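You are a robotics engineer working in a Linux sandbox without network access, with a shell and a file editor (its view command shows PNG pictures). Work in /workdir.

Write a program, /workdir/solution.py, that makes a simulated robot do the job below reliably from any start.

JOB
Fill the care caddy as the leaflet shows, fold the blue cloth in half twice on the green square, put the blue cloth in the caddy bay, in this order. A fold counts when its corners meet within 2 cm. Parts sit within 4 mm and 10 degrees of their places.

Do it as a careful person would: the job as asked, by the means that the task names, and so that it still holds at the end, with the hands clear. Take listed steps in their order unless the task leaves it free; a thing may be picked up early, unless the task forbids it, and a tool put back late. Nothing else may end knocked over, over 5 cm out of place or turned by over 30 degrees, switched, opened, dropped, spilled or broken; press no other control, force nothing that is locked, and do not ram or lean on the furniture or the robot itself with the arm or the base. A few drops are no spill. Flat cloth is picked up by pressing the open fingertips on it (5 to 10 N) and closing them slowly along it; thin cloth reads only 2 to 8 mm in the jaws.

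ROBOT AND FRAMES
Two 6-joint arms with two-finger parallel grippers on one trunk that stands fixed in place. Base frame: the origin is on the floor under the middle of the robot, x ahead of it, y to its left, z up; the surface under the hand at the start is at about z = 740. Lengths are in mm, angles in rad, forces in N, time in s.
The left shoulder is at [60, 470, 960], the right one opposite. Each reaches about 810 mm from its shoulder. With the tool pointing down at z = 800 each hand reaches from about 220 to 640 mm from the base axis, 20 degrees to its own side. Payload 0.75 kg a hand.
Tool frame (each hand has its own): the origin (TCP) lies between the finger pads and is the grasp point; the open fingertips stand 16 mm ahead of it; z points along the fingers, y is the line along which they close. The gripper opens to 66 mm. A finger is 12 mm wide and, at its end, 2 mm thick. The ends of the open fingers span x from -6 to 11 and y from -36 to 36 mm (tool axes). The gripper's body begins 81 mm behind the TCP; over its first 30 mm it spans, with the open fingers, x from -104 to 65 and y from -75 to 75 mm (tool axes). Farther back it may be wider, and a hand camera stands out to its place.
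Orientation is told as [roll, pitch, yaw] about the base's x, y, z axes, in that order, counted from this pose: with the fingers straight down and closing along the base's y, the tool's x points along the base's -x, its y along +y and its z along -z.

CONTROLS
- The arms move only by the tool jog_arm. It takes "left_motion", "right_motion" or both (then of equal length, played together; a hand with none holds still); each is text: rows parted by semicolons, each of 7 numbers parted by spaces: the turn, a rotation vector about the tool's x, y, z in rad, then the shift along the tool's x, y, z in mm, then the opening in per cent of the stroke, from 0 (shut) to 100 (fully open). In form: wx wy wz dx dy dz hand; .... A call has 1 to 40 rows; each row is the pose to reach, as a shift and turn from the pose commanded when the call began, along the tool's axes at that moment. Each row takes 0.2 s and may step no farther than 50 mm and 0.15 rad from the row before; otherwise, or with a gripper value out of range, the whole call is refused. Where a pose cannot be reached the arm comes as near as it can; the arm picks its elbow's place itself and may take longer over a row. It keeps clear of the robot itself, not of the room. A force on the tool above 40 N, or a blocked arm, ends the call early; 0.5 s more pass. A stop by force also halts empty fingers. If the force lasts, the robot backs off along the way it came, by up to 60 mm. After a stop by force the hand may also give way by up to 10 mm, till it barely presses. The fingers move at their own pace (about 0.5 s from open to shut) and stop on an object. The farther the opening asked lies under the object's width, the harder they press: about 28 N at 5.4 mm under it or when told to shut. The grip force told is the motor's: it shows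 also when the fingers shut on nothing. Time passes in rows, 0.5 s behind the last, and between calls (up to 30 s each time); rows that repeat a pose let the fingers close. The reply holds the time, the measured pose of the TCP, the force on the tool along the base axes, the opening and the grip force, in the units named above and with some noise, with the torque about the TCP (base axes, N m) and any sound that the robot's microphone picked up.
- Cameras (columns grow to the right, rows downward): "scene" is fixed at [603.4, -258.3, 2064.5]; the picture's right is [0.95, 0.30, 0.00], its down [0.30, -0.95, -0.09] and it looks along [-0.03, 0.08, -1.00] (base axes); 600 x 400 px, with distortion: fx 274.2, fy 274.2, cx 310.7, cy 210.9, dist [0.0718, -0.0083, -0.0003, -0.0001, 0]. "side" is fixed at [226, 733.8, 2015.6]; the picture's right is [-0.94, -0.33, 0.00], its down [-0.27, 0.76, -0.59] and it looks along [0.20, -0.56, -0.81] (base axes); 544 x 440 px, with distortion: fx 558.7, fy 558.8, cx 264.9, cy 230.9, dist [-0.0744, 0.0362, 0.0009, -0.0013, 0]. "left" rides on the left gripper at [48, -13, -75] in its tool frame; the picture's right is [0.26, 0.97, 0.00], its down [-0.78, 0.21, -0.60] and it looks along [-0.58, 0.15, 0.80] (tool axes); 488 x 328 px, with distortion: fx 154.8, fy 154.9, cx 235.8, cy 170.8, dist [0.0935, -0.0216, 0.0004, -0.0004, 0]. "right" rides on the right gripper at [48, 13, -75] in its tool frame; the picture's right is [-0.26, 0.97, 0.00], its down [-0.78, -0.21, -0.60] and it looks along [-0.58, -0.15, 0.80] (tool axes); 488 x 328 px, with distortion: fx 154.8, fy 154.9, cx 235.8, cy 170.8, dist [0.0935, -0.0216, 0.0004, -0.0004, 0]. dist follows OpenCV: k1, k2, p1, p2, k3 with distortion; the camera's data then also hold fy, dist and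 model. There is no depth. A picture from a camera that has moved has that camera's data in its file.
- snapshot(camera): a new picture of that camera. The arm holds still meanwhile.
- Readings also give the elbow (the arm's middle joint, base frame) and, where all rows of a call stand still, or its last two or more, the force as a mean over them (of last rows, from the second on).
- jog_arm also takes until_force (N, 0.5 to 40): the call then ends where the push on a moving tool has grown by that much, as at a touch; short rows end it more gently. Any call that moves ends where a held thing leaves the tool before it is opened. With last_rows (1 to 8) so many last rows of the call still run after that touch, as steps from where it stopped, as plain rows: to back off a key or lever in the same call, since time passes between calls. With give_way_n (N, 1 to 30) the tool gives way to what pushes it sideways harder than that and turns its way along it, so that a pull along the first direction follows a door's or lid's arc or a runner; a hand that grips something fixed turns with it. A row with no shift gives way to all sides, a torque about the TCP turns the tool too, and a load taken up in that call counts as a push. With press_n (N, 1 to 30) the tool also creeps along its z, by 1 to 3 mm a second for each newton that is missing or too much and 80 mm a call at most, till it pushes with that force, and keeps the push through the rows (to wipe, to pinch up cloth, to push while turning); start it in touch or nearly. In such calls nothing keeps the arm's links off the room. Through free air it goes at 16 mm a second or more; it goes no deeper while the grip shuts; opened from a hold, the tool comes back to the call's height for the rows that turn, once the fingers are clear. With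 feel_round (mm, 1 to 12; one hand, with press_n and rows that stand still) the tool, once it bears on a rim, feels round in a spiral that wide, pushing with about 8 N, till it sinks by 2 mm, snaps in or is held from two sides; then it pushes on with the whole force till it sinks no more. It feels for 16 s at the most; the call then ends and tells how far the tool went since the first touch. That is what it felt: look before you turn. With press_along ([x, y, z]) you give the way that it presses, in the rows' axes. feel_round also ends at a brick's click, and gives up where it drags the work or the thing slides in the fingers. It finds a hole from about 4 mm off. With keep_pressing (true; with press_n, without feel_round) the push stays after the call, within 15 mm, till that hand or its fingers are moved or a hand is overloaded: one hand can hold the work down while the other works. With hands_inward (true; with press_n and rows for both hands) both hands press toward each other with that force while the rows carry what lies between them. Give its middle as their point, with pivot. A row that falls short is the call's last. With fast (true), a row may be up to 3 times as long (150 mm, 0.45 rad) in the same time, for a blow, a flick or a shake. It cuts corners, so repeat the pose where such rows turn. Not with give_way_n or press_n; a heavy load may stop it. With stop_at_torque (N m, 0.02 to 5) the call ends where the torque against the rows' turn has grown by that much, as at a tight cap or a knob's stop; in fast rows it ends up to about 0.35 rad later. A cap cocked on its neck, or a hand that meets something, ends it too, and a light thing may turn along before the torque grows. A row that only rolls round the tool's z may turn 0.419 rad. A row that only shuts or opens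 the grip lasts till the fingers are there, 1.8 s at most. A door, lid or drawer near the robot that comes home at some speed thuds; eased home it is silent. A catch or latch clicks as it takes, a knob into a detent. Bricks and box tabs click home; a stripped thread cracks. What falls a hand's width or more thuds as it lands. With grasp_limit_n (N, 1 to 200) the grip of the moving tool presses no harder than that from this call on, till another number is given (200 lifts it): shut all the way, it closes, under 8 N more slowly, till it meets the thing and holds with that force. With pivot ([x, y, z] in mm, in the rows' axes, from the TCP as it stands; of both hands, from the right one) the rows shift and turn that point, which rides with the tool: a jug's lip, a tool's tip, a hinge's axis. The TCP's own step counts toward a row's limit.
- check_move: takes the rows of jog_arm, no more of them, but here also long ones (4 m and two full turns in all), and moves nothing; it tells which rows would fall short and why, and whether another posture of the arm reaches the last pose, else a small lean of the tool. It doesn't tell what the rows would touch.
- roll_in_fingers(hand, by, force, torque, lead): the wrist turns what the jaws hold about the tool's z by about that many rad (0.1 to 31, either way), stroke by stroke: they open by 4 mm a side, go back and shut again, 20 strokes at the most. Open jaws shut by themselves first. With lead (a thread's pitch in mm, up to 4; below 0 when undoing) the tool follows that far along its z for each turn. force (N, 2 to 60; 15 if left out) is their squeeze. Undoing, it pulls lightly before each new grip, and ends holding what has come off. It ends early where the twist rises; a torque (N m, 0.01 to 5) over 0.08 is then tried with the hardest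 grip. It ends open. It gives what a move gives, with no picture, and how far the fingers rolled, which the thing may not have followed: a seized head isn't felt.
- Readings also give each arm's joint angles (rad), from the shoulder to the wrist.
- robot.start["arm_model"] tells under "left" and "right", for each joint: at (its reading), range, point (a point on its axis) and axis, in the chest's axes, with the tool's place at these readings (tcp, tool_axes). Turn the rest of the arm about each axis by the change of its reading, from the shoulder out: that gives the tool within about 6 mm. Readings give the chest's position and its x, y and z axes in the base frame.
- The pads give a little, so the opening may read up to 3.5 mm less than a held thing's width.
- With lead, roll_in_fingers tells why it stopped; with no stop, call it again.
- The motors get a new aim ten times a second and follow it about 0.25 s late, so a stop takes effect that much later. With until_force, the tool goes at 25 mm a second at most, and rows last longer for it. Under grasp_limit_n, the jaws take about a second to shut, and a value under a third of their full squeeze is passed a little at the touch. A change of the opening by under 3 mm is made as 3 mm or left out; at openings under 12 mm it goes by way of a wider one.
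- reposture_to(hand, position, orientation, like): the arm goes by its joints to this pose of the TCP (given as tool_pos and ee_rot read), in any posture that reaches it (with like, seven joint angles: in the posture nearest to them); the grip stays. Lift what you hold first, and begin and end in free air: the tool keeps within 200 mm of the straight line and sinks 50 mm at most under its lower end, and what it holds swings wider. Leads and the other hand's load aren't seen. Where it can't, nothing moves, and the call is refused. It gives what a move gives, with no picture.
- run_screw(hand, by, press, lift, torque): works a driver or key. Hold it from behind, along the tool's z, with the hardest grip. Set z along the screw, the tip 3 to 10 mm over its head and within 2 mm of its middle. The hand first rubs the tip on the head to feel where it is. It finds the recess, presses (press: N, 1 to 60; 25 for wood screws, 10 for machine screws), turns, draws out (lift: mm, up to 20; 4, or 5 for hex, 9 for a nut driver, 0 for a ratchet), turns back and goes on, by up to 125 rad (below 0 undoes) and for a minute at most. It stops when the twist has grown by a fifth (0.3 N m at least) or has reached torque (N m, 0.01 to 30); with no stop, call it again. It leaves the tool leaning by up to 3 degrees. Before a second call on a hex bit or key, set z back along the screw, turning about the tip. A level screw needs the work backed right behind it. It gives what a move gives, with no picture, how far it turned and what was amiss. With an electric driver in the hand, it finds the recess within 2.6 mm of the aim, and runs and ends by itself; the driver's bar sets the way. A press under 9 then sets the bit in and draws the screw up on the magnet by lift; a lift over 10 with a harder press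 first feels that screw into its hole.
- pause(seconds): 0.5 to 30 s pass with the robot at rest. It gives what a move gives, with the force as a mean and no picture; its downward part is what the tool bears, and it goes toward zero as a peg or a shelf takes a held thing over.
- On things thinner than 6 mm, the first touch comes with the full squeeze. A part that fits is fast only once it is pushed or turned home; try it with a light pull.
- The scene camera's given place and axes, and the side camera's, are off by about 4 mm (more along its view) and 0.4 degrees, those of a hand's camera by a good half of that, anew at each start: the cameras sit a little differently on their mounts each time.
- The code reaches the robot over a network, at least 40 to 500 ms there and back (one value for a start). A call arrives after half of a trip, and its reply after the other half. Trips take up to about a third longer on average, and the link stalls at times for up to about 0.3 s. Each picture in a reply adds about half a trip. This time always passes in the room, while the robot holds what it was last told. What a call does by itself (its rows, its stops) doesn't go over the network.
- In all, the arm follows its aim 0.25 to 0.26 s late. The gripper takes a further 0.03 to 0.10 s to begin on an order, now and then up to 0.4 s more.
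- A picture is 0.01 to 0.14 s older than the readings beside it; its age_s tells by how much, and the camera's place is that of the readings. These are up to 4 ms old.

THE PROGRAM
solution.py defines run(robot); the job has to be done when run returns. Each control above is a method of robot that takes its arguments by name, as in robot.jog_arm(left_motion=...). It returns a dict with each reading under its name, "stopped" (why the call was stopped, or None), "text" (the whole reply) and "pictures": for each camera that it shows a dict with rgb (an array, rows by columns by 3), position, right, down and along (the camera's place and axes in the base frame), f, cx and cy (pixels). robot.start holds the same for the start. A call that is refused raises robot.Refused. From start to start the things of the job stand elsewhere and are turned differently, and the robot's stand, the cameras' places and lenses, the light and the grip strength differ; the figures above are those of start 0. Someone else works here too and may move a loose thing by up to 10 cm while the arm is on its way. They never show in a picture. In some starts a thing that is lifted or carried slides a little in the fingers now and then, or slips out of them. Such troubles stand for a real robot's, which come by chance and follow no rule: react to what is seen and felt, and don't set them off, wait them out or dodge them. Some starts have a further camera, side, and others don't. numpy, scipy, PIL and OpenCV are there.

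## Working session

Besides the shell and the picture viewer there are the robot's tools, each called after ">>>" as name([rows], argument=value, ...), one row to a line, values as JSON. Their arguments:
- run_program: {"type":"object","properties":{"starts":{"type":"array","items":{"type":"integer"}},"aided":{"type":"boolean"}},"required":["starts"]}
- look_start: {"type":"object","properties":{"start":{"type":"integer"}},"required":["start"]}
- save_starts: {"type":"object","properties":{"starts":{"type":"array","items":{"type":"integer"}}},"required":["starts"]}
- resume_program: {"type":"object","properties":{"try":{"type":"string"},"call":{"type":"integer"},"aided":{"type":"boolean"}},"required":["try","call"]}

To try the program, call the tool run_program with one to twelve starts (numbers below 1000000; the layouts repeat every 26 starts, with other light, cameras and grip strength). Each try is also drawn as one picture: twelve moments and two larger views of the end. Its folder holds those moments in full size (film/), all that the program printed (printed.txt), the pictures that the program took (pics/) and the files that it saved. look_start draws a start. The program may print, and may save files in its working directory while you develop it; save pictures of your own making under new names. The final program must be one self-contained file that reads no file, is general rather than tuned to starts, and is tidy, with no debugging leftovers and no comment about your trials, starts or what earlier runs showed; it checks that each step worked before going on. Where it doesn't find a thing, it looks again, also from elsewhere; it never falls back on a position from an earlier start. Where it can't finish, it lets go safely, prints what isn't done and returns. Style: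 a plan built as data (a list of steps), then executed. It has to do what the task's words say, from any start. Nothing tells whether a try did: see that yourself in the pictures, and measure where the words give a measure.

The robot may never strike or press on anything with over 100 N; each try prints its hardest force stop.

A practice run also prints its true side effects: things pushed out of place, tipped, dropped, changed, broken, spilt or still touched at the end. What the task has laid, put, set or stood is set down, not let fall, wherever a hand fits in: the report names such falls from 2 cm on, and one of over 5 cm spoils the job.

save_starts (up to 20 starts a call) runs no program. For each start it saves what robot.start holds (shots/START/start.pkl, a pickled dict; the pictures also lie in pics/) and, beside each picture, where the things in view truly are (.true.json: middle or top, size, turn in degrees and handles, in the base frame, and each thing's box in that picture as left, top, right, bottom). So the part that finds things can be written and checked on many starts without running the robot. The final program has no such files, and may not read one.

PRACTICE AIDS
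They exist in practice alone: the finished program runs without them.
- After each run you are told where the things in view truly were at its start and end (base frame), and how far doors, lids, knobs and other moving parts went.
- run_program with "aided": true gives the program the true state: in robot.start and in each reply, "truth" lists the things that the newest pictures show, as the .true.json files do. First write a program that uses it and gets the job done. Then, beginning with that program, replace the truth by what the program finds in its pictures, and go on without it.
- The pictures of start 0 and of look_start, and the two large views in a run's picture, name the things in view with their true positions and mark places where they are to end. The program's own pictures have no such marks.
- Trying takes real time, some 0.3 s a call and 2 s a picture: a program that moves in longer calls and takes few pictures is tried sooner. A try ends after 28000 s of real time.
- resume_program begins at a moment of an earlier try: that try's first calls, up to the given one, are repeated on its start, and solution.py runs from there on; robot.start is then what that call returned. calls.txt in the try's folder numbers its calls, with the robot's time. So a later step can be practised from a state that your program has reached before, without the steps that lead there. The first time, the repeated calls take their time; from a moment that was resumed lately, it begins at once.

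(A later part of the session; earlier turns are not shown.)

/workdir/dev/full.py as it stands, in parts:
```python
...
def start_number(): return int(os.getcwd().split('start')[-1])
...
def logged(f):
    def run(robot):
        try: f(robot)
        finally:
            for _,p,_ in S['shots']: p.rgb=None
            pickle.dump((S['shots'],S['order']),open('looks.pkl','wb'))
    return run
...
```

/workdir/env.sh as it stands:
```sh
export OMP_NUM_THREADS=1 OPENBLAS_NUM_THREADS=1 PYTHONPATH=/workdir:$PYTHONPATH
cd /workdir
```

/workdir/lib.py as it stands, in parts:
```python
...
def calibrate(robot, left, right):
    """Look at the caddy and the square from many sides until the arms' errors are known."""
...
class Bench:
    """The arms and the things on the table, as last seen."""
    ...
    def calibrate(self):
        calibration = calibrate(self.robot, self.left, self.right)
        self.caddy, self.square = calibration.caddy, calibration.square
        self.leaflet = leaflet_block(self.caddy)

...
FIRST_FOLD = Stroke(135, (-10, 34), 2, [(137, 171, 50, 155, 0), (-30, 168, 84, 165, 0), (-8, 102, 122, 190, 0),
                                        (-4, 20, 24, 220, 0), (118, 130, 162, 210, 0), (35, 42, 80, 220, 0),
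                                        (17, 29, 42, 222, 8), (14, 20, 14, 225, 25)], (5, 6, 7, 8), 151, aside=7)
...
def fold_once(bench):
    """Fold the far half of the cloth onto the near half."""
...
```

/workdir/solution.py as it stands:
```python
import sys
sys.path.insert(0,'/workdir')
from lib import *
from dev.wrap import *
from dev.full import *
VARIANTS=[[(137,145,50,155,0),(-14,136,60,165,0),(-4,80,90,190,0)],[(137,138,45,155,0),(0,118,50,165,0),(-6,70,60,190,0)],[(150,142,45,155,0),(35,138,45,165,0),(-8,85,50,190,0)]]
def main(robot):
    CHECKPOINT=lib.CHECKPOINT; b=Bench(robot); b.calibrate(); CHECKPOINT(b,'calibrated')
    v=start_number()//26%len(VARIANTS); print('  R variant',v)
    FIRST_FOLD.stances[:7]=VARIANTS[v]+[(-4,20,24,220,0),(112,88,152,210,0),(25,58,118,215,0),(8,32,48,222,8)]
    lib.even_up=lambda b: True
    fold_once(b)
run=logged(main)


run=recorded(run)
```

View /tmp/a.png

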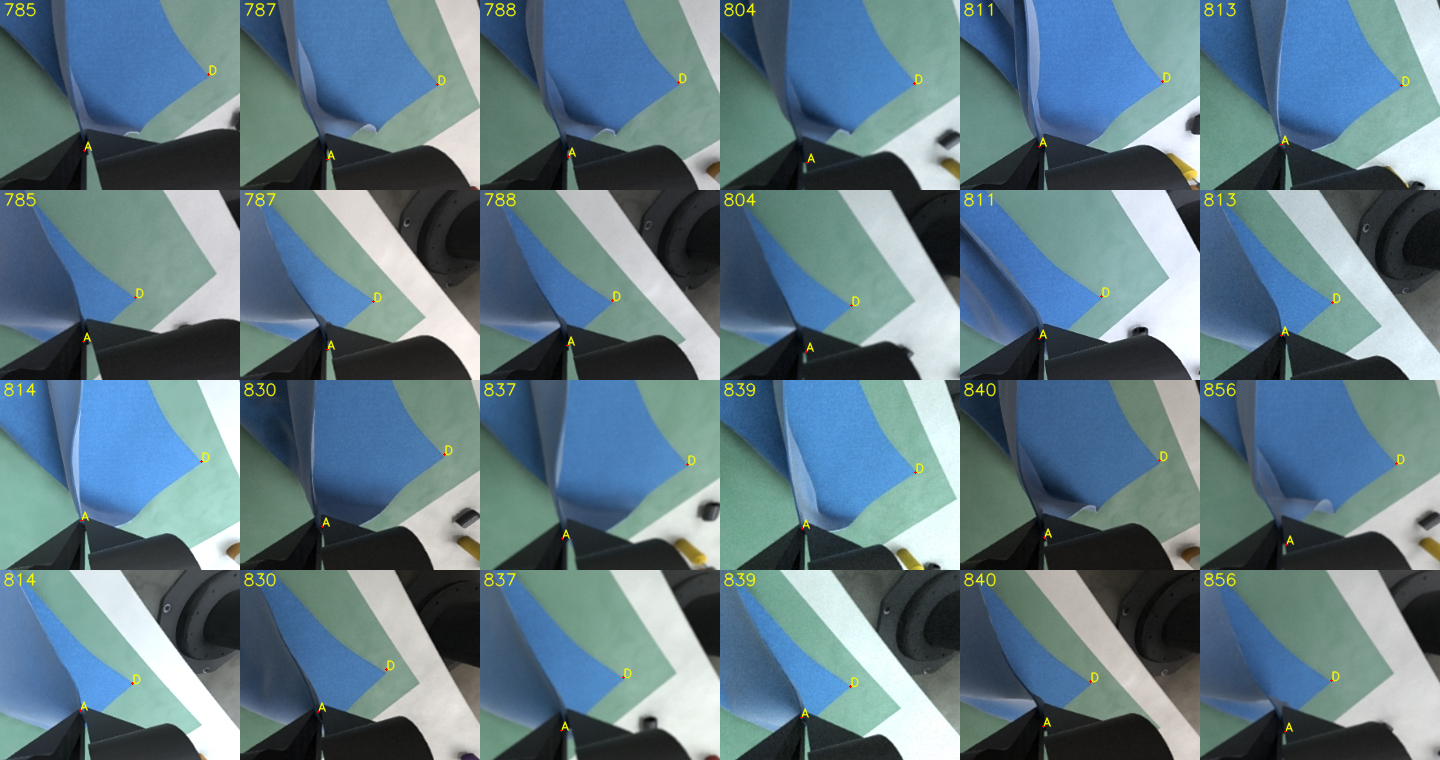

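```bash
cd /workdir; cat src/80_folding.py; cat src/75_cloth_moves.py; cat src/90_plan.py
```

```text
# ---------------------------------------------------------------- folding the cloth and stowing it

# The left far corner is drawn across the cloth, which turns the right one over too; then it is lifted
# again to let the flap fall smooth, and laid on the left near corner.
FIRST_FOLD = Stroke(135, (-10, 34), 2, [(137, 171, 50, 155, 0), (-30, 168, 84, 165, 0), (-8, 102, 122, 190, 0),
                                        (-4, 20, 24, 220, 0), (118, 130, 162, 210, 0), (35, 42, 80, 220, 0),
                                        (17, 29, 42, 222, 8), (14, 20, 14, 225, 25)], (5, 6, 7, 8), 151, aside=7)
SECOND_FOLD = Stroke(135, (-16, 44), 4, [(210, 60, 90, 145, 0), (130, 110, 100, 165, 0), (50, 100, 80, 195, 0),
                                         (35, 50, 60, 215, 0), (22, 22, 22, 225, 15)], (4, 5), thickness=2.15)
AIMS = np.array([(5, 5), (2, 1)])  # where the upper corners should lie on the lower ones; the second fold draws them out a little
CLOSE_ENOUGH = 17.5               # the gap up to which they are left as they are
MEETING = 20.0                    # the gap up to which a fold counts


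def overview(bench, arm, *targets, height=TRAVEL + 75):
    return [picture for target in targets
            for picture in bench.view(arm, on_table(target), 5, height=height, sight=(0.2, 0, -1), gazes=(8,))]


def peek(bench, frame):
    """A close picture of a corner, taken from outside along its diagonal."""
    inward = unit(frame[:3, 0] + frame[:3, 1])
    for distance in (70, 55, 40, 25, 10):
        tool = tool_pose(on_table(frame[:3, 3] - distance * inward, 28 + FINGERTIP), bearing(inward), 0, 10)
        if clearance(apply(tool, HAND_POINTS), ROBOT_BLOCKS) > -10:
            break
    with contextlib.suppress(Trouble):
        hover(bench, bench.right, tool, STROKE, 0)
    return bench.right.look()


def folding_place(bench):
    """The place on the green square where the right arm reaches all corners of the open cloth."""
    x, y = bench.square[:2, 3]
    x = max(x - 142, 475)
    return on_table([x, min(y + 130, bench.right.shoulder[1] - 3 * (x - 475))])


def see_open_cloth(bench):
    """Find the open cloth, looking first where it was last; tells how well its least clear corner shows."""
    def look_at(spot):
        return open_cloth(overview(bench, bench.right, *on_table(spot) + [(-60, 0, 0), (10, 0, 0)], height=TRAVEL + 150), grid)

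    x, y = bench.square[:2, 3]
    grid = table_grid((x - 420, x + 340), (y - 340, y + 680), 4.0, TABLE)
    spots = [(x - 50, y + 350), folding_place(bench), (x, y - 120), (x + 90, y + 100)]
    for spot in [bench.cloth.middle, *spots] if bench.cloth else spots:
        cloth, share = look_at(spot)
        if cloth and norm(cloth.middle - on_table(spot)) > 50:
            cloth, share = look_at(cloth.middle)
        if cloth:
            bench.cloth = cloth
            NOTE(bench, "open %.2f" % share)
            return share
    raise Trouble("the open cloth is not to be seen")


def spread_on_square(bench):
    """Slide the open cloth to its place on the green square."""
    goal = folding_place(bench)
    for _ in range(6):
        see_open_cloth(bench)
        middle, yaw = bench.cloth.middle, bearing(np.sum(bench.cloth.upper - bench.cloth.lower, 0))
        way = goal - middle
        in_reach = norm((bench.cloth.upper[LEFT] - bench.right.shoulder)[:2]) < 592
        if abs(way[0]) < 12 and abs(way[1]) < 25 and abs(yaw) < 6 and in_reach:
            return
        lead = yaw + 90 * round((bearing(way if norm(way) > 12 else level(-90)) - yaw) / 90)
        slide_upright(bench, middle + 100 * level(lead), goal + 100 * level(lead - yaw), lead + 90, -yaw)
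        bench.cloth = Cloth(bench.cloth.lower + way, bench.cloth.upper + way)
    raise Trouble("the cloth does not slide to its place on the green square")


def carry_on(bench, stroke, side, sight=None):
    """Carry an upper corner onto its lower one, following that as it slides, but not where it is drawn along."""
    cloth, sightings = bench.cloth, []

    def track(picture):
        frame = cloth.frame(side)
        tip = outermost(picture, frame)
        if tip is not None:
            cloth.lower[1 - side] += 0.7 * frame[:3, 1] * ((tip - frame[:3, 3]) @ frame[:3, 1])
            cloth.lower[side] = tip
            sightings.append(tip)
            cloth.doubts = np.roll([3.0, 7.0], side)
        NOTE(bench, "track %d" % (tip is not None), side, frame)
        drawn = max((sightings[0] - sightings[-1]) @ frame[:3, 0] - 2, 0) if sightings else 0
        return cloth.frame(side) @ pose([min(1.2 * drawn, 18), -min(0.5 * drawn, 7), 0])

    cloth.doubts = (9.0, 9.0)
    return carry_corner(bench, stroke, cloth.upper[side], cloth.frame(side), track, sight)


def see_strip(bench, handled=None):
    """Find the four corners of the cloth that is folded once; tells whether its crease is straight."""
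    cloth, choices = bench.cloth, {}
    middle = apply(cloth.frame(RIGHT), [CLOTH / 4, CLOTH / 2, 0])
    depths, centre = crease_of(cloth_points(overview(bench, bench.right, middle), middle, 220, 8), cloth.frame(RIGHT))
    for side in (LEFT, RIGHT):
        picture = peek(bench, cloth.frame(side))
        choices[side] = corner_choices(picture, cloth.frame(side), 12 if side == handled else 30)
    bench.cloth = folded_strip(cloth, (choices[LEFT], choices[RIGHT]), depths, centre)
    bench.cloth.tip = outermost(picture, bench.cloth.frame(RIGHT))
    NOTE(bench, "strip", depths)
    return depths.min() > 105 and depths.max() < 170


def misfit(cloth, side):
    """How far an upper corner is from where it should lie, towards the crease and towards the other side."""
    return cloth.gap(side) - AIMS[side]


def correction(cloth, side):
    """The stroke that takes an upper corner beyond its place, as it springs back, and then onto it."""
    miss = misfit(cloth, side)
    end = AIMS[side] + 19 + np.clip(0.35 * miss, -7, 4 * (side == RIGHT))
    beyond = end - np.clip(0.7 * miss, 0, 12) * (miss[0] > 0)
    height = 55 if miss[0] > 14 else 22
    stances = [(*(end + 0.7 * miss + 4), height, 45, 0), (*beyond, 0.5 * height + 7, 45, -12), (*end, 14, 45, -25)]
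    return Stroke(45, (-10, 34), 2 if min(cloth.gap(side)) < -15 else 0.7, stances, (1, 2, 3) if miss[0] > 0 else ())


def even_up(bench):
    """Move the upper corners until they lie on the lower ones; tells whether they then meet."""
    for _ in range(4):
        keep_on_square(bench)
        left, right = map(bench.cloth.gap, (LEFT, RIGHT))
        misses = norm(left), norm(right) - 2.5 * (min(right) > 0)
        side = int(np.argmax(misses))
        if misses[side] < CLOSE_ENOUGH:
            break
        print("  R fix", "AB"[side], np.round(correction(bench.cloth, side).stances[1][:3]))
        carry_on(bench, correction(bench.cloth, side), side)
        bench.cloth.skew += 3.5 if side == LEFT else -4.5
        see_strip(bench, side)
    return max(norm(bench.cloth.gap(LEFT)), norm(bench.cloth.gap(RIGHT))) < MEETING


def keep_on_square(bench):
    """Slide the strip back if it has come too near to the square's near or left edge."""
    cloth = bench.cloth
    corners = np.vstack([cloth.lower, cloth.upper]) - bench.square[:3, 3]
    over = np.array([-SQUARE_HALF - corners[:, 0].min(), corners[:, 1].max() - SQUARE_HALF, 0])
    if over[:2].max() > 0:
        start, shift = apply(cloth.frame(RIGHT), [80, CLOTH / 2, 0]), np.maximum(over + 25, 0) * [1, -1, 0]
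        slide_upright(bench, start, start + shift, bearing(cloth.frame(RIGHT)[:3, 1]), 0)
        cloth.lower, cloth.doubts = cloth.lower + shift, (8.0, 8.0)
        print("  R slid", shift)
        see_strip(bench)


def fold_once(bench):
    """Fold the far half of the cloth onto the near half."""
    def far_corner(picture):
        guess = pose(bench.cloth.upper[LEFT], bench.cloth.frame(LEFT)[:3, :3] * [-1, 1, 1])
        seen, share = fit_corner(guess, [picture], 70, 4)
        print("   far corner %.2f" % share, (seen - guess)[:3, 3])
        tip = seen[:3, 3] if share > 0.4 else outermost(picture, guess)
        if tip is None:
            raise Trouble("the cloth's corner is not where it was")
        return tip

    for _ in range(3):
        spread_on_square(bench)
        if carry_on(bench, FIRST_FOLD, LEFT, far_corner):
            break
    else:
        raise Trouble("the fingers do not catch the cloth's corner")
    straight = see_strip(bench)
    CHECKPOINT(bench, "one")
    if not even_up(bench):
        print("the corners of the first fold do not meet")


def see_stack(bench, around, diagonal):
    bench.stack = Stack.of(cloth_points(overview(bench, bench.right, around), around, 220, 8), diagonal)
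    print("   stack", bench.stack.frame[:2, 3], "%.0f" % bearing(bench.stack.frame[:3, 0]), bench.stack.sides, "%.2f" % bench.stack.fullness)
    NOTE(bench, "stack")


def fold_again(bench):
    """Fold the left half of the strip onto the right half."""
    def track(picture):
        tip = None if cloth.tip is None else outermost(picture, pose(cloth.tip, place[:3, :3]))
        if tip is not None:
            place[:2, 3] += (tip - cloth.tip)[:2]
            cloth.tip = tip
        NOTE(bench, "place %d" % (tip is not None), place)
        return place

    for _ in range(3):
        cloth = bench.cloth
        ends = (cloth.lower + cloth.upper) / 2
        along = flat(ends[LEFT] - ends[RIGHT])
        place = pose(on_table(ends[RIGHT]), np.c_[along, np.cross(along, UP), UP])
        if carry_corner(bench, SECOND_FOLD, ends[LEFT], place, track):
            break
        see_strip(bench)
    see_stack(bench, apply(place, [70, 70, 0]), bearing(along) - 45)
    if not bench.stack.tidy:
        raise Trouble("the second fold did not come out square")


def bay_frame(bench):
    """The middle of the bay, at the table's height; its x is the diagonal along which the cloth comes in."""
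    return flat_pose(*apply(bench.caddy, BAY_CENTRE)[:2], np.radians(bearing(bench.caddy[:3, 0]) + 45))


def drag_stroke(bench):
    """The stroke that draws the stack by its folded corner over the bay's wall, as far in as the arm reaches."""
    arm, stack, bay = bench.right, bench.stack, bay_frame(bench)
    back = bearing(bay[:3, 0]) + 180

    def lean_for(point):
        leans = range(12, 41, 2)
        return next((lean for lean in leans if arm.slack(stance_pose([*apply(bay, point), back, lean], False)) > 3), None)

    end = next(reach for reach in range(55, -200, -5) if lean_for((reach, 0, 20)))
    start, closing = apply(inverse(bay), stack.folded_corner), bearing(-stack.frame[:3, 0]) - back + 180
    points = [(-250, -46, 45), (-190, -21, 53), (min(end - 45, -40), 0, 53), (end - 20, 0, 41), (end, 0, 20)]
    leans = np.maximum.accumulate([lean_for(point) or 40 for point in points])
    lifted = (*(start + 20 * level(closing) + 45 * UP), closing, 0)
    return Stroke(closing, (-15, 47), 6, [lifted] + [(*point, 180, lean) for point, lean in zip(points, leans)], speed=90)


def stow(bench):
    """Draw the folded cloth into the bay and slide it on until none of it shows beyond the rim."""
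    arm, bay = bench.right, bay_frame(bench)
    middle, diagonal = bay[:3, 3], bearing(bay[:3, 0])
    for _ in range(3):
        if carry_corner(bench, drag_stroke(bench), bench.stack.folded_corner, bay):
            break
        see_stack(bench, bench.stack.frame[:3, 3], bearing(bench.stack.frame[:3, 0]))
    CHECKPOINT(bench, "dragged")
    for _ in range(6):
        pictures = overview(bench, arm, middle, apply(bay, [-90, 0, 0]))
        stack = Stack.of(cloth_points(pictures, middle, 260, 14), diagonal)
        way, twist = middle - stack.frame[:3, 3], diagonal - bearing(stack.frame[:3, 0])
        outline = apply(inverse(bench.caddy), cloth_points(pictures, middle, 260, DECK - TABLE)) - BAY_CENTRE
        print("   stack", way, "%.0f" % twist, stack.sides, np.sort(np.abs(outline[:, :2]).max(1))[[-1, -5, -20]])
        NOTE(bench, "stack")
        if np.sum(np.abs(outline[:, :2]).max(1) > BAY_HALF) < 5 and norm(way) < 22:
            return
        lead = min(10 + norm(way) / 2, 40)
        ways = {arm: slide_poses(arm, apply(stack.frame, [lead, 0, 0]), apply(bay, [lead, 0, 0]), twist, 30, bench.blocks())
                for arm in bench.arms}
        if not any(ways.values()):
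            break
        arm = min(filter(ways.get, ways), key=lambda option: ways[option][0] + 15 * (option is not arm))
        print("   shove", arm.name, ways[arm][0], way, twist)
        slide(bench, arm, *ways[arm][1])
    raise Trouble("the cloth does not lie within the bay")


def NOTE(*args):
    pass


def CHECKPOINT(*args):
    pass


# ---------------------------------------------------------------- taking hold of the cloth
# A stance is x, y, z of the fingertips, the bearing of the line on which they close, and by how much
# the tool's back leans towards that bearing (degrees).

TIP = np.array([2.0, 0.0, FINGERTIP])
PINCH_FORCE, SLIDE_FORCE = 7, 5


def stance_pose(stance, flipped):
    x, y, z, closing, lean = stance
    axes = turn(level(closing + 90) * np.radians(lean)) @ tool_pose((0, 0, 0), closing + 90, 0, 180 * flipped)[:3, :3]
    return pose([x, y, z] - axes @ TIP, axes)


def way_through(stances, flipped):
    """The tool's poses, from 0 to 1, on straight lines from stance to stance."""
    stances = np.array(stances)
    marks = np.cumsum([0] + [max(norm(step[:3]), 1.5 * norm(step[3:]), 1) for step in np.diff(stances, axis=0)])
    return lambda share: stance_pose([np.interp(share * marks[-1], marks, column) for column in stances.T], flipped)


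def better_flip(arm, stances):
    """Which way round the hand goes through these stances with more room in its joints."""
    def room(flipped):
        tools = list(map(way_through(stances, flipped), np.linspace(0, 1, 41)))
        joints = np.array([arm.joints_for(tool) for tool in tools])
        return min(*map(arm.slack, tools), 30) - np.abs(joints[:, 5]).max() - 1000 * (np.abs(np.diff(joints, axis=0)).max() > 1.2)
    return max((False, True), key=room)


def downward(tool):
    return list(-tool[2, :3].round(4))


def hover(bench, arm, tool, opening, height=50.0):
    """Bring the hand over a pose, high enough on its way to clear the cloth."""
    bench.use(arm)
    arm.opening = opening
    travel(arm, shifted(tool, height * UP), bench.blocks() + [Block(bench.square, (SQUARE_HALF, SQUARE_HALF, 36))])


def bear_down(arm, tool, force, **options):
    """From just above, set the open fingertips on the cloth and press."""
    arm.line(tool, 90)
    arm.settle(tool, TIP, (2.5, 0.45), 3)
    arm.set_opening(arm.opening, max(8, round((apply(tool, TIP)[2] - TABLE) / 2)), press_n=force, **options)


def release(arm):
    arm.set_opening(30)
    arm.line(shifted(arm.tool, -60 * arm.tool[:3, 2]), 80)


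@dataclass
class Stroke:
    """How a corner is pinched and carried; its stances are told in the frame of the place that it goes to."""
    closing: float                # the direction from the outer finger to the inner one
    fingers: tuple                # how far inside the corner they are set down
    tilt: float                   # lowers the outer finger, so that it meets the table
    stances: list
    looks: tuple = ()             # the stances at which that place is sighted anew
    speed: float = 110.0
    aside: float = 0.0            # how far beside the corner's diagonal it is pinched, so that it always curls the same way
    thickness: float = 0.8        # the least opening that shows a catch

    def placed(self, corner, frame):
        """Its stances in the base frame, beginning with the one in which the corner is pinched."""
        inward = frame[:3, :3] @ level(self.closing)
        stances = [np.r_[on_table(corner + self.fingers[1] * inward, 3), bearing(inward), -self.tilt]]
        for *point, closing, lean in self.stances:
            closing = wound_near(bearing(frame[:3, :3] @ level(closing)), stances[-1][3])
            stances.append(np.r_[apply(frame, point), closing, lean])
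        return stances

    def pinch_pose(self, corner, closing, flipped):
        middle = on_table(corner + np.mean(self.fingers) * level(closing), 8 + self.tilt)
        return stance_pose(np.r_[middle, closing, -self.tilt], flipped)


def carry_corner(bench, stroke, corner, frame, track=None, sight=None):
    """Pinch a corner and carry it through a stroke. False if the pinch caught nothing.

    The inner finger pins the cloth while the outer one sweeps the corner up against it. sight(picture) tells the
    corner's place from close by, and track(picture) the frame of the place it goes to, which slides a little.
    """
    arm, stances = bench.right, stroke.placed(corner, frame)
    flipped, closing, opening = better_flip(arm, stances), stances[0][3], stroke.fingers[1] - stroke.fingers[0]
    beside = stroke.aside * frame[:3, :3] @ level(stroke.closing + 90)
    hover(bench, arm, stroke.pinch_pose(corner + beside, closing, flipped), opening)
    if sight:
        corner = sight(arm.look())
    bear_down(arm, stroke.pinch_pose(corner + beside, closing, flipped), PINCH_FORCE)
    shares, pressed = np.arange(1, 11) / 10, arm.command
    arm.jog([arm.backward(shifted(pressed, level(closing) * 0.575 * opening * min(share + 0.1, 1))) for share in shares],
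            opening * (1 - shares), press_n=PINCH_FORCE)
    caught = arm.width > stroke.thickness
    print("   pinch width", arm.width)
    leg, stops = [np.r_[apply(arm.tool, TIP), stances[0][3:]]], [0, *stroke.looks, len(stroke.stances)]
    for first, last in zip(stops, stops[1:]) if caught else ():
        if first:
            stances = stroke.placed(corner, track(arm.look()))
        leg = [leg[-1], *stances[min(first + 1, last):last + 1]]
        way = way_through(leg, flipped)
        if first < last and not arm.free_move(lambda share: arm.joints_for(way(share)), stroke.speed):
            break
        if last == len(stroke.stances):
            arm.settle(way(1), TIP, (2, 3), 2)
    release(arm)
    return caught


def slide_poses(arm, start, end, twist, height, blocks):
    """The most upright poses in which two level fingertips press at start and, turned by twist, at end."""
    for lean, swing in itertools.product(range(0, 55, 3), (0, -20, 20, -40, 40, -65, 65, -90, 90)):
        heading = arm.heading_to((start + end) / 2) + swing
        tools = [tool_pose(on_table(point, height), heading + share * twist, lean) @ pose(-TIP)
                 for point, share in ((start, -0.5), (end, 0.5))]
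        if all(arm.slack(shifted(tool, -10 * UP)) > 3 and clearance(apply(tool, hand_points(60)), blocks) > 8 for tool in tools):
            return lean, tools
    return None


def slide(bench, arm, first, last):
    """Press the open fingertips on the cloth at one pose and push it along to another."""
    hover(bench, arm, first, 60)
    bear_down(arm, first, SLIDE_FORCE, press_along=downward(first))
    arm.line(at_height(last, arm.tool[2, 3]), 60, press_n=SLIDE_FORCE, press_along=downward(last))
    arm.lift(arm.tool[2, 3] + 50, 100)


def slide_upright(bench, start, end, closing, twist):
    stances = [np.r_[on_table(start, 9), closing, 0], np.r_[on_table(end, 9), closing + twist, 0]]
    flipped = better_flip(bench.right, stances)
    slide(bench, bench.right, *(stance_pose(stance, flipped) for stance in stances))


# ---------------------------------------------------------------- the plan

def uncover(bench):
    """Slide the cloth off what it may hide, once nothing stands on it or in its way."""
    for _ in range(8):
        see_open_cloth(bench)
        cloth = bench.cloth
        room = [Block(flat_pose(*(cloth.middle + share * (folding_place(bench) - cloth.middle))[:2],
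                                (1 - share) * np.radians(bearing(cloth.frame(LEFT)[:3, 0]))), (CLOTH / 2, CLOTH / 2, 200))
                for share in np.linspace(0, 1, 5)]
        hindrances = [part for part in bench.loose() if part.pose is not None and clearance(part.middle(), room) < part.radius + 12]
        if not hindrances:
            return spread_on_square(bench)
        move = next(filter(None, (move_aside(bench, part, room) for part in hindrances)), None)
        if move is None:
            break
        try:
            make_move(bench, move)
        except Trouble as trouble:
            print(f"looking again, since {trouble}")
            bench.survey(move.part)
    raise Trouble("the cloth cannot be cleared")


def bring_home(bench, name):
    """Bring one part to its place in the caddy."""
    part = bench.parts[name]
    for _ in range(9):
        try:
            if part.pose is None:
                bench.survey(part)
                REPORT(bench)
            if part.pose is None and bench.cloth is None:
                uncover(bench)
                continue
            if part.pose is None:
                raise Trouble(f"the {name} is not to be seen")
            move = next_move(bench, part)
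            print("  move", move.part.name, move.arm.name, "cost %.0f" % move.cost, move.goal[:3, 3], "tilt %.0f" % np.degrees(np.arccos(min(1, -move.place[2, 2]))))
            make_move(bench, move)
            if part.home:
                return
        except Trouble as trouble:
            print(f"looking again, since {trouble}")
            part.pose = None
    raise Trouble(f"the {name} could not be brought to its place")


PLAN = [
    ("find the caddy and the green square", Bench.calibrate, ()),
    ("put the grease tub in its pocket", bring_home, ("tub",)),
    ("press the lid on the tub", bring_home, ("lid",)),
    ("put the oil bottle in its pocket", bring_home, ("bottle",)),
    ("press the cap on the bottle", bring_home, ("cap",)),
    ("put the red brush in the red ring", bring_home, ("red",)),
    ("put the yellow brush in the yellow ring", bring_home, ("yellow",)),
    ("put the purple brush in the purple ring", bring_home, ("purple",)),
    ("fold the cloth in half on the green square", fold_once, ()),
    ("fold the cloth in half again", fold_again, ()),
    ("put the cloth in the bay", stow, ()),
]


def withdraw(bench):
    """Open the hands and take them clear."""
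    for arm in bench.arms:
        if arm.opening < 30:
            arm.set_opening(STROKE, 2)
        if arm is bench.busy:
            park(arm)


def run(robot):
    bench = Bench(robot)
    for index, (words, step, arguments) in enumerate(PLAN):
        try:
            step(bench, *arguments)
        except (Trouble, robot.Refused) as trouble:
            print(f"Stopped, since {trouble}. Not done:", "; ".join(words for words, _, _ in PLAN[index:]))
            break
        print("done:", words)
        CHECKPOINT(bench, words)
    withdraw(bench)
```

```bash
cd /workdir; cat exp/c5.py; echo ------; cat exp/c6.py; echo -----; cat exp/all.py; echo ----; cat build.py
```

```text
from dev.full import *
VARIANTS=[[(137,145,50,155,0),(-14,136,60,165,0),(-4,80,90,190,0)],[(137,138,45,155,0),(0,118,50,165,0),(-6,70,60,190,0)],[(150,142,45,155,0),(35,138,45,165,0),(-8,85,50,190,0)]]
def main(robot):
    CHECKPOINT=lib.CHECKPOINT; b=Bench(robot); b.calibrate(); CHECKPOINT(b,'calibrated')
    v=start_number()//26%len(VARIANTS); print('  R variant',v)
    FIRST_FOLD.stances[:7]=VARIANTS[v]+[(-4,20,24,220,0),(112,88,152,210,0),(25,58,118,215,0),(8,32,48,222,8)]
    lib.even_up=lambda b: True
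    fold_once(b)
run=logged(main)
------
from dev.full import *
VARIANTS=[(7,(118,130,162,210,0)),(10,(120,125,165,210,0))]
def main(robot):
    CHECKPOINT=lib.CHECKPOINT; b=Bench(robot); b.calibrate(); CHECKPOINT(b,'calibrated')
    v=start_number()//26%len(VARIANTS); print('  R variant',v)
    FIRST_FOLD.aside,FIRST_FOLD.stances[4]=VARIANTS[v]
    fold_once(b); CHECKPOINT(b,'tidy')
    fold_again(b); CHECKPOINT(b,'two')
    stow(b)
run=logged(main)
-----
from dev.full import *
def main(robot):
    lib.run(robot)
run=logged(main)
----
"""build.py [exp.py]: write lib.py (all of src); solution.py is the clean program, or a dev runner if an experiment is given."""
import sys,glob
src=''.join(open(f).read() for f in sorted(glob.glob('/workdir/src/*.py'))).rstrip()+'\n'
open('/workdir/lib.py','w').write(src)
if len(sys.argv)>1:
    src="import sys\nsys.path.insert(0,'/workdir')\nfrom lib import *\nfrom dev.wrap import *\n"+open(sys.argv[1]).read()+'\n\nrun=recorded(run)\n'
open('/workdir/solution.py','w').write(src)
```

```bash
cd /workdir; . ./env.sh; cat > exp/c5.py <<'E'
from dev.full import *
VARIANTS=[[(112,88,152,210,0),(25,56,118,215,0),(8,28,48,222,8),(14,16,14,225,25)],
[(116,80,150,210,0),(25,52,118,215,0),(8,28,48,222,8),(14,17,14,225,25)],
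[(114,88,154,210,0),(22,50,122,215,0),(6,24,50,222,8),(14,17,14,225,25)]]
def main(robot):
    CHECKPOINT=lib.CHECKPOINT; b=Bench(robot); b.calibrate(); CHECKPOINT(b,'calibrated')
    v=start_number()//26%len(VARIANTS); print('  R variant',v)
    FIRST_FOLD.stances[:]=[(137,147,50,155,0),(-15,139,62,165,0),(-4,82,93,190,0),(-4,20,24,220,0)]+VARIANTS[v]
    lib.even_up=lambda b: True
    fold_once(b)
run=logged(main)
E
python build.py exp/c5.py; python - <<'E'
print([26*k+l for k in (33,34,35) for l in (5,7,8,24)])
E
cat /tmp/g2.py | head -50
```

```text
[863, 865, 866, 882, 889, 891, 892, 908, 915, 917, 918, 934]
from dev.full import *
import sys,re
for run in sorted(sum([glob.glob('/workdir/runs/'+p) for p in sys.argv[1:]],[])):
    run=run.split('/')[-1]
    txt=open(f'/workdir/runs/{run}/full.txt').read(); m=re.search(r'== checkpoint (\d+) one',txt)
    if not m: print(run,'none',txt[-200:]); continue
    shots,order=looks(run); n=int(m.group(1)); k=len(re.findall('r track',txt[:m.start()]))
    ck=pickle.load(open(f'/workdir/runs/{run}/ck_{n:04d}.pkl','rb')); b=ck[1][0]; off=(b.square[:3,3]-ck[2]['green square']['top'])*[1,1,0]
    sel=[s for s in shots if s[0]<=n][-4-k:-2]; C=[(np.array(s[2]['own_corners'])+off)[order] for s in sel]
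    F=Cloth(C[0][:2].copy(),C[0][2:].copy()).frame(LEFT); L=lambda p:apply(inverse(F),p)
    s=re.search(r'strip true (.*?) seen .* top (\d+) (\S+) yaw (\S+)',txt); v=re.search(r'variant (\d+)',txt)
    print(v.group(1),run[9:],'D',*[js(L(c)[0,:2]) for c in C[1:]],'| A-D',*[js((L(c)[2]-L(c)[0])[:2]) for c in C[-3:-1]],'|',s.group(1),'top',s.group(2),s.group(3))
```

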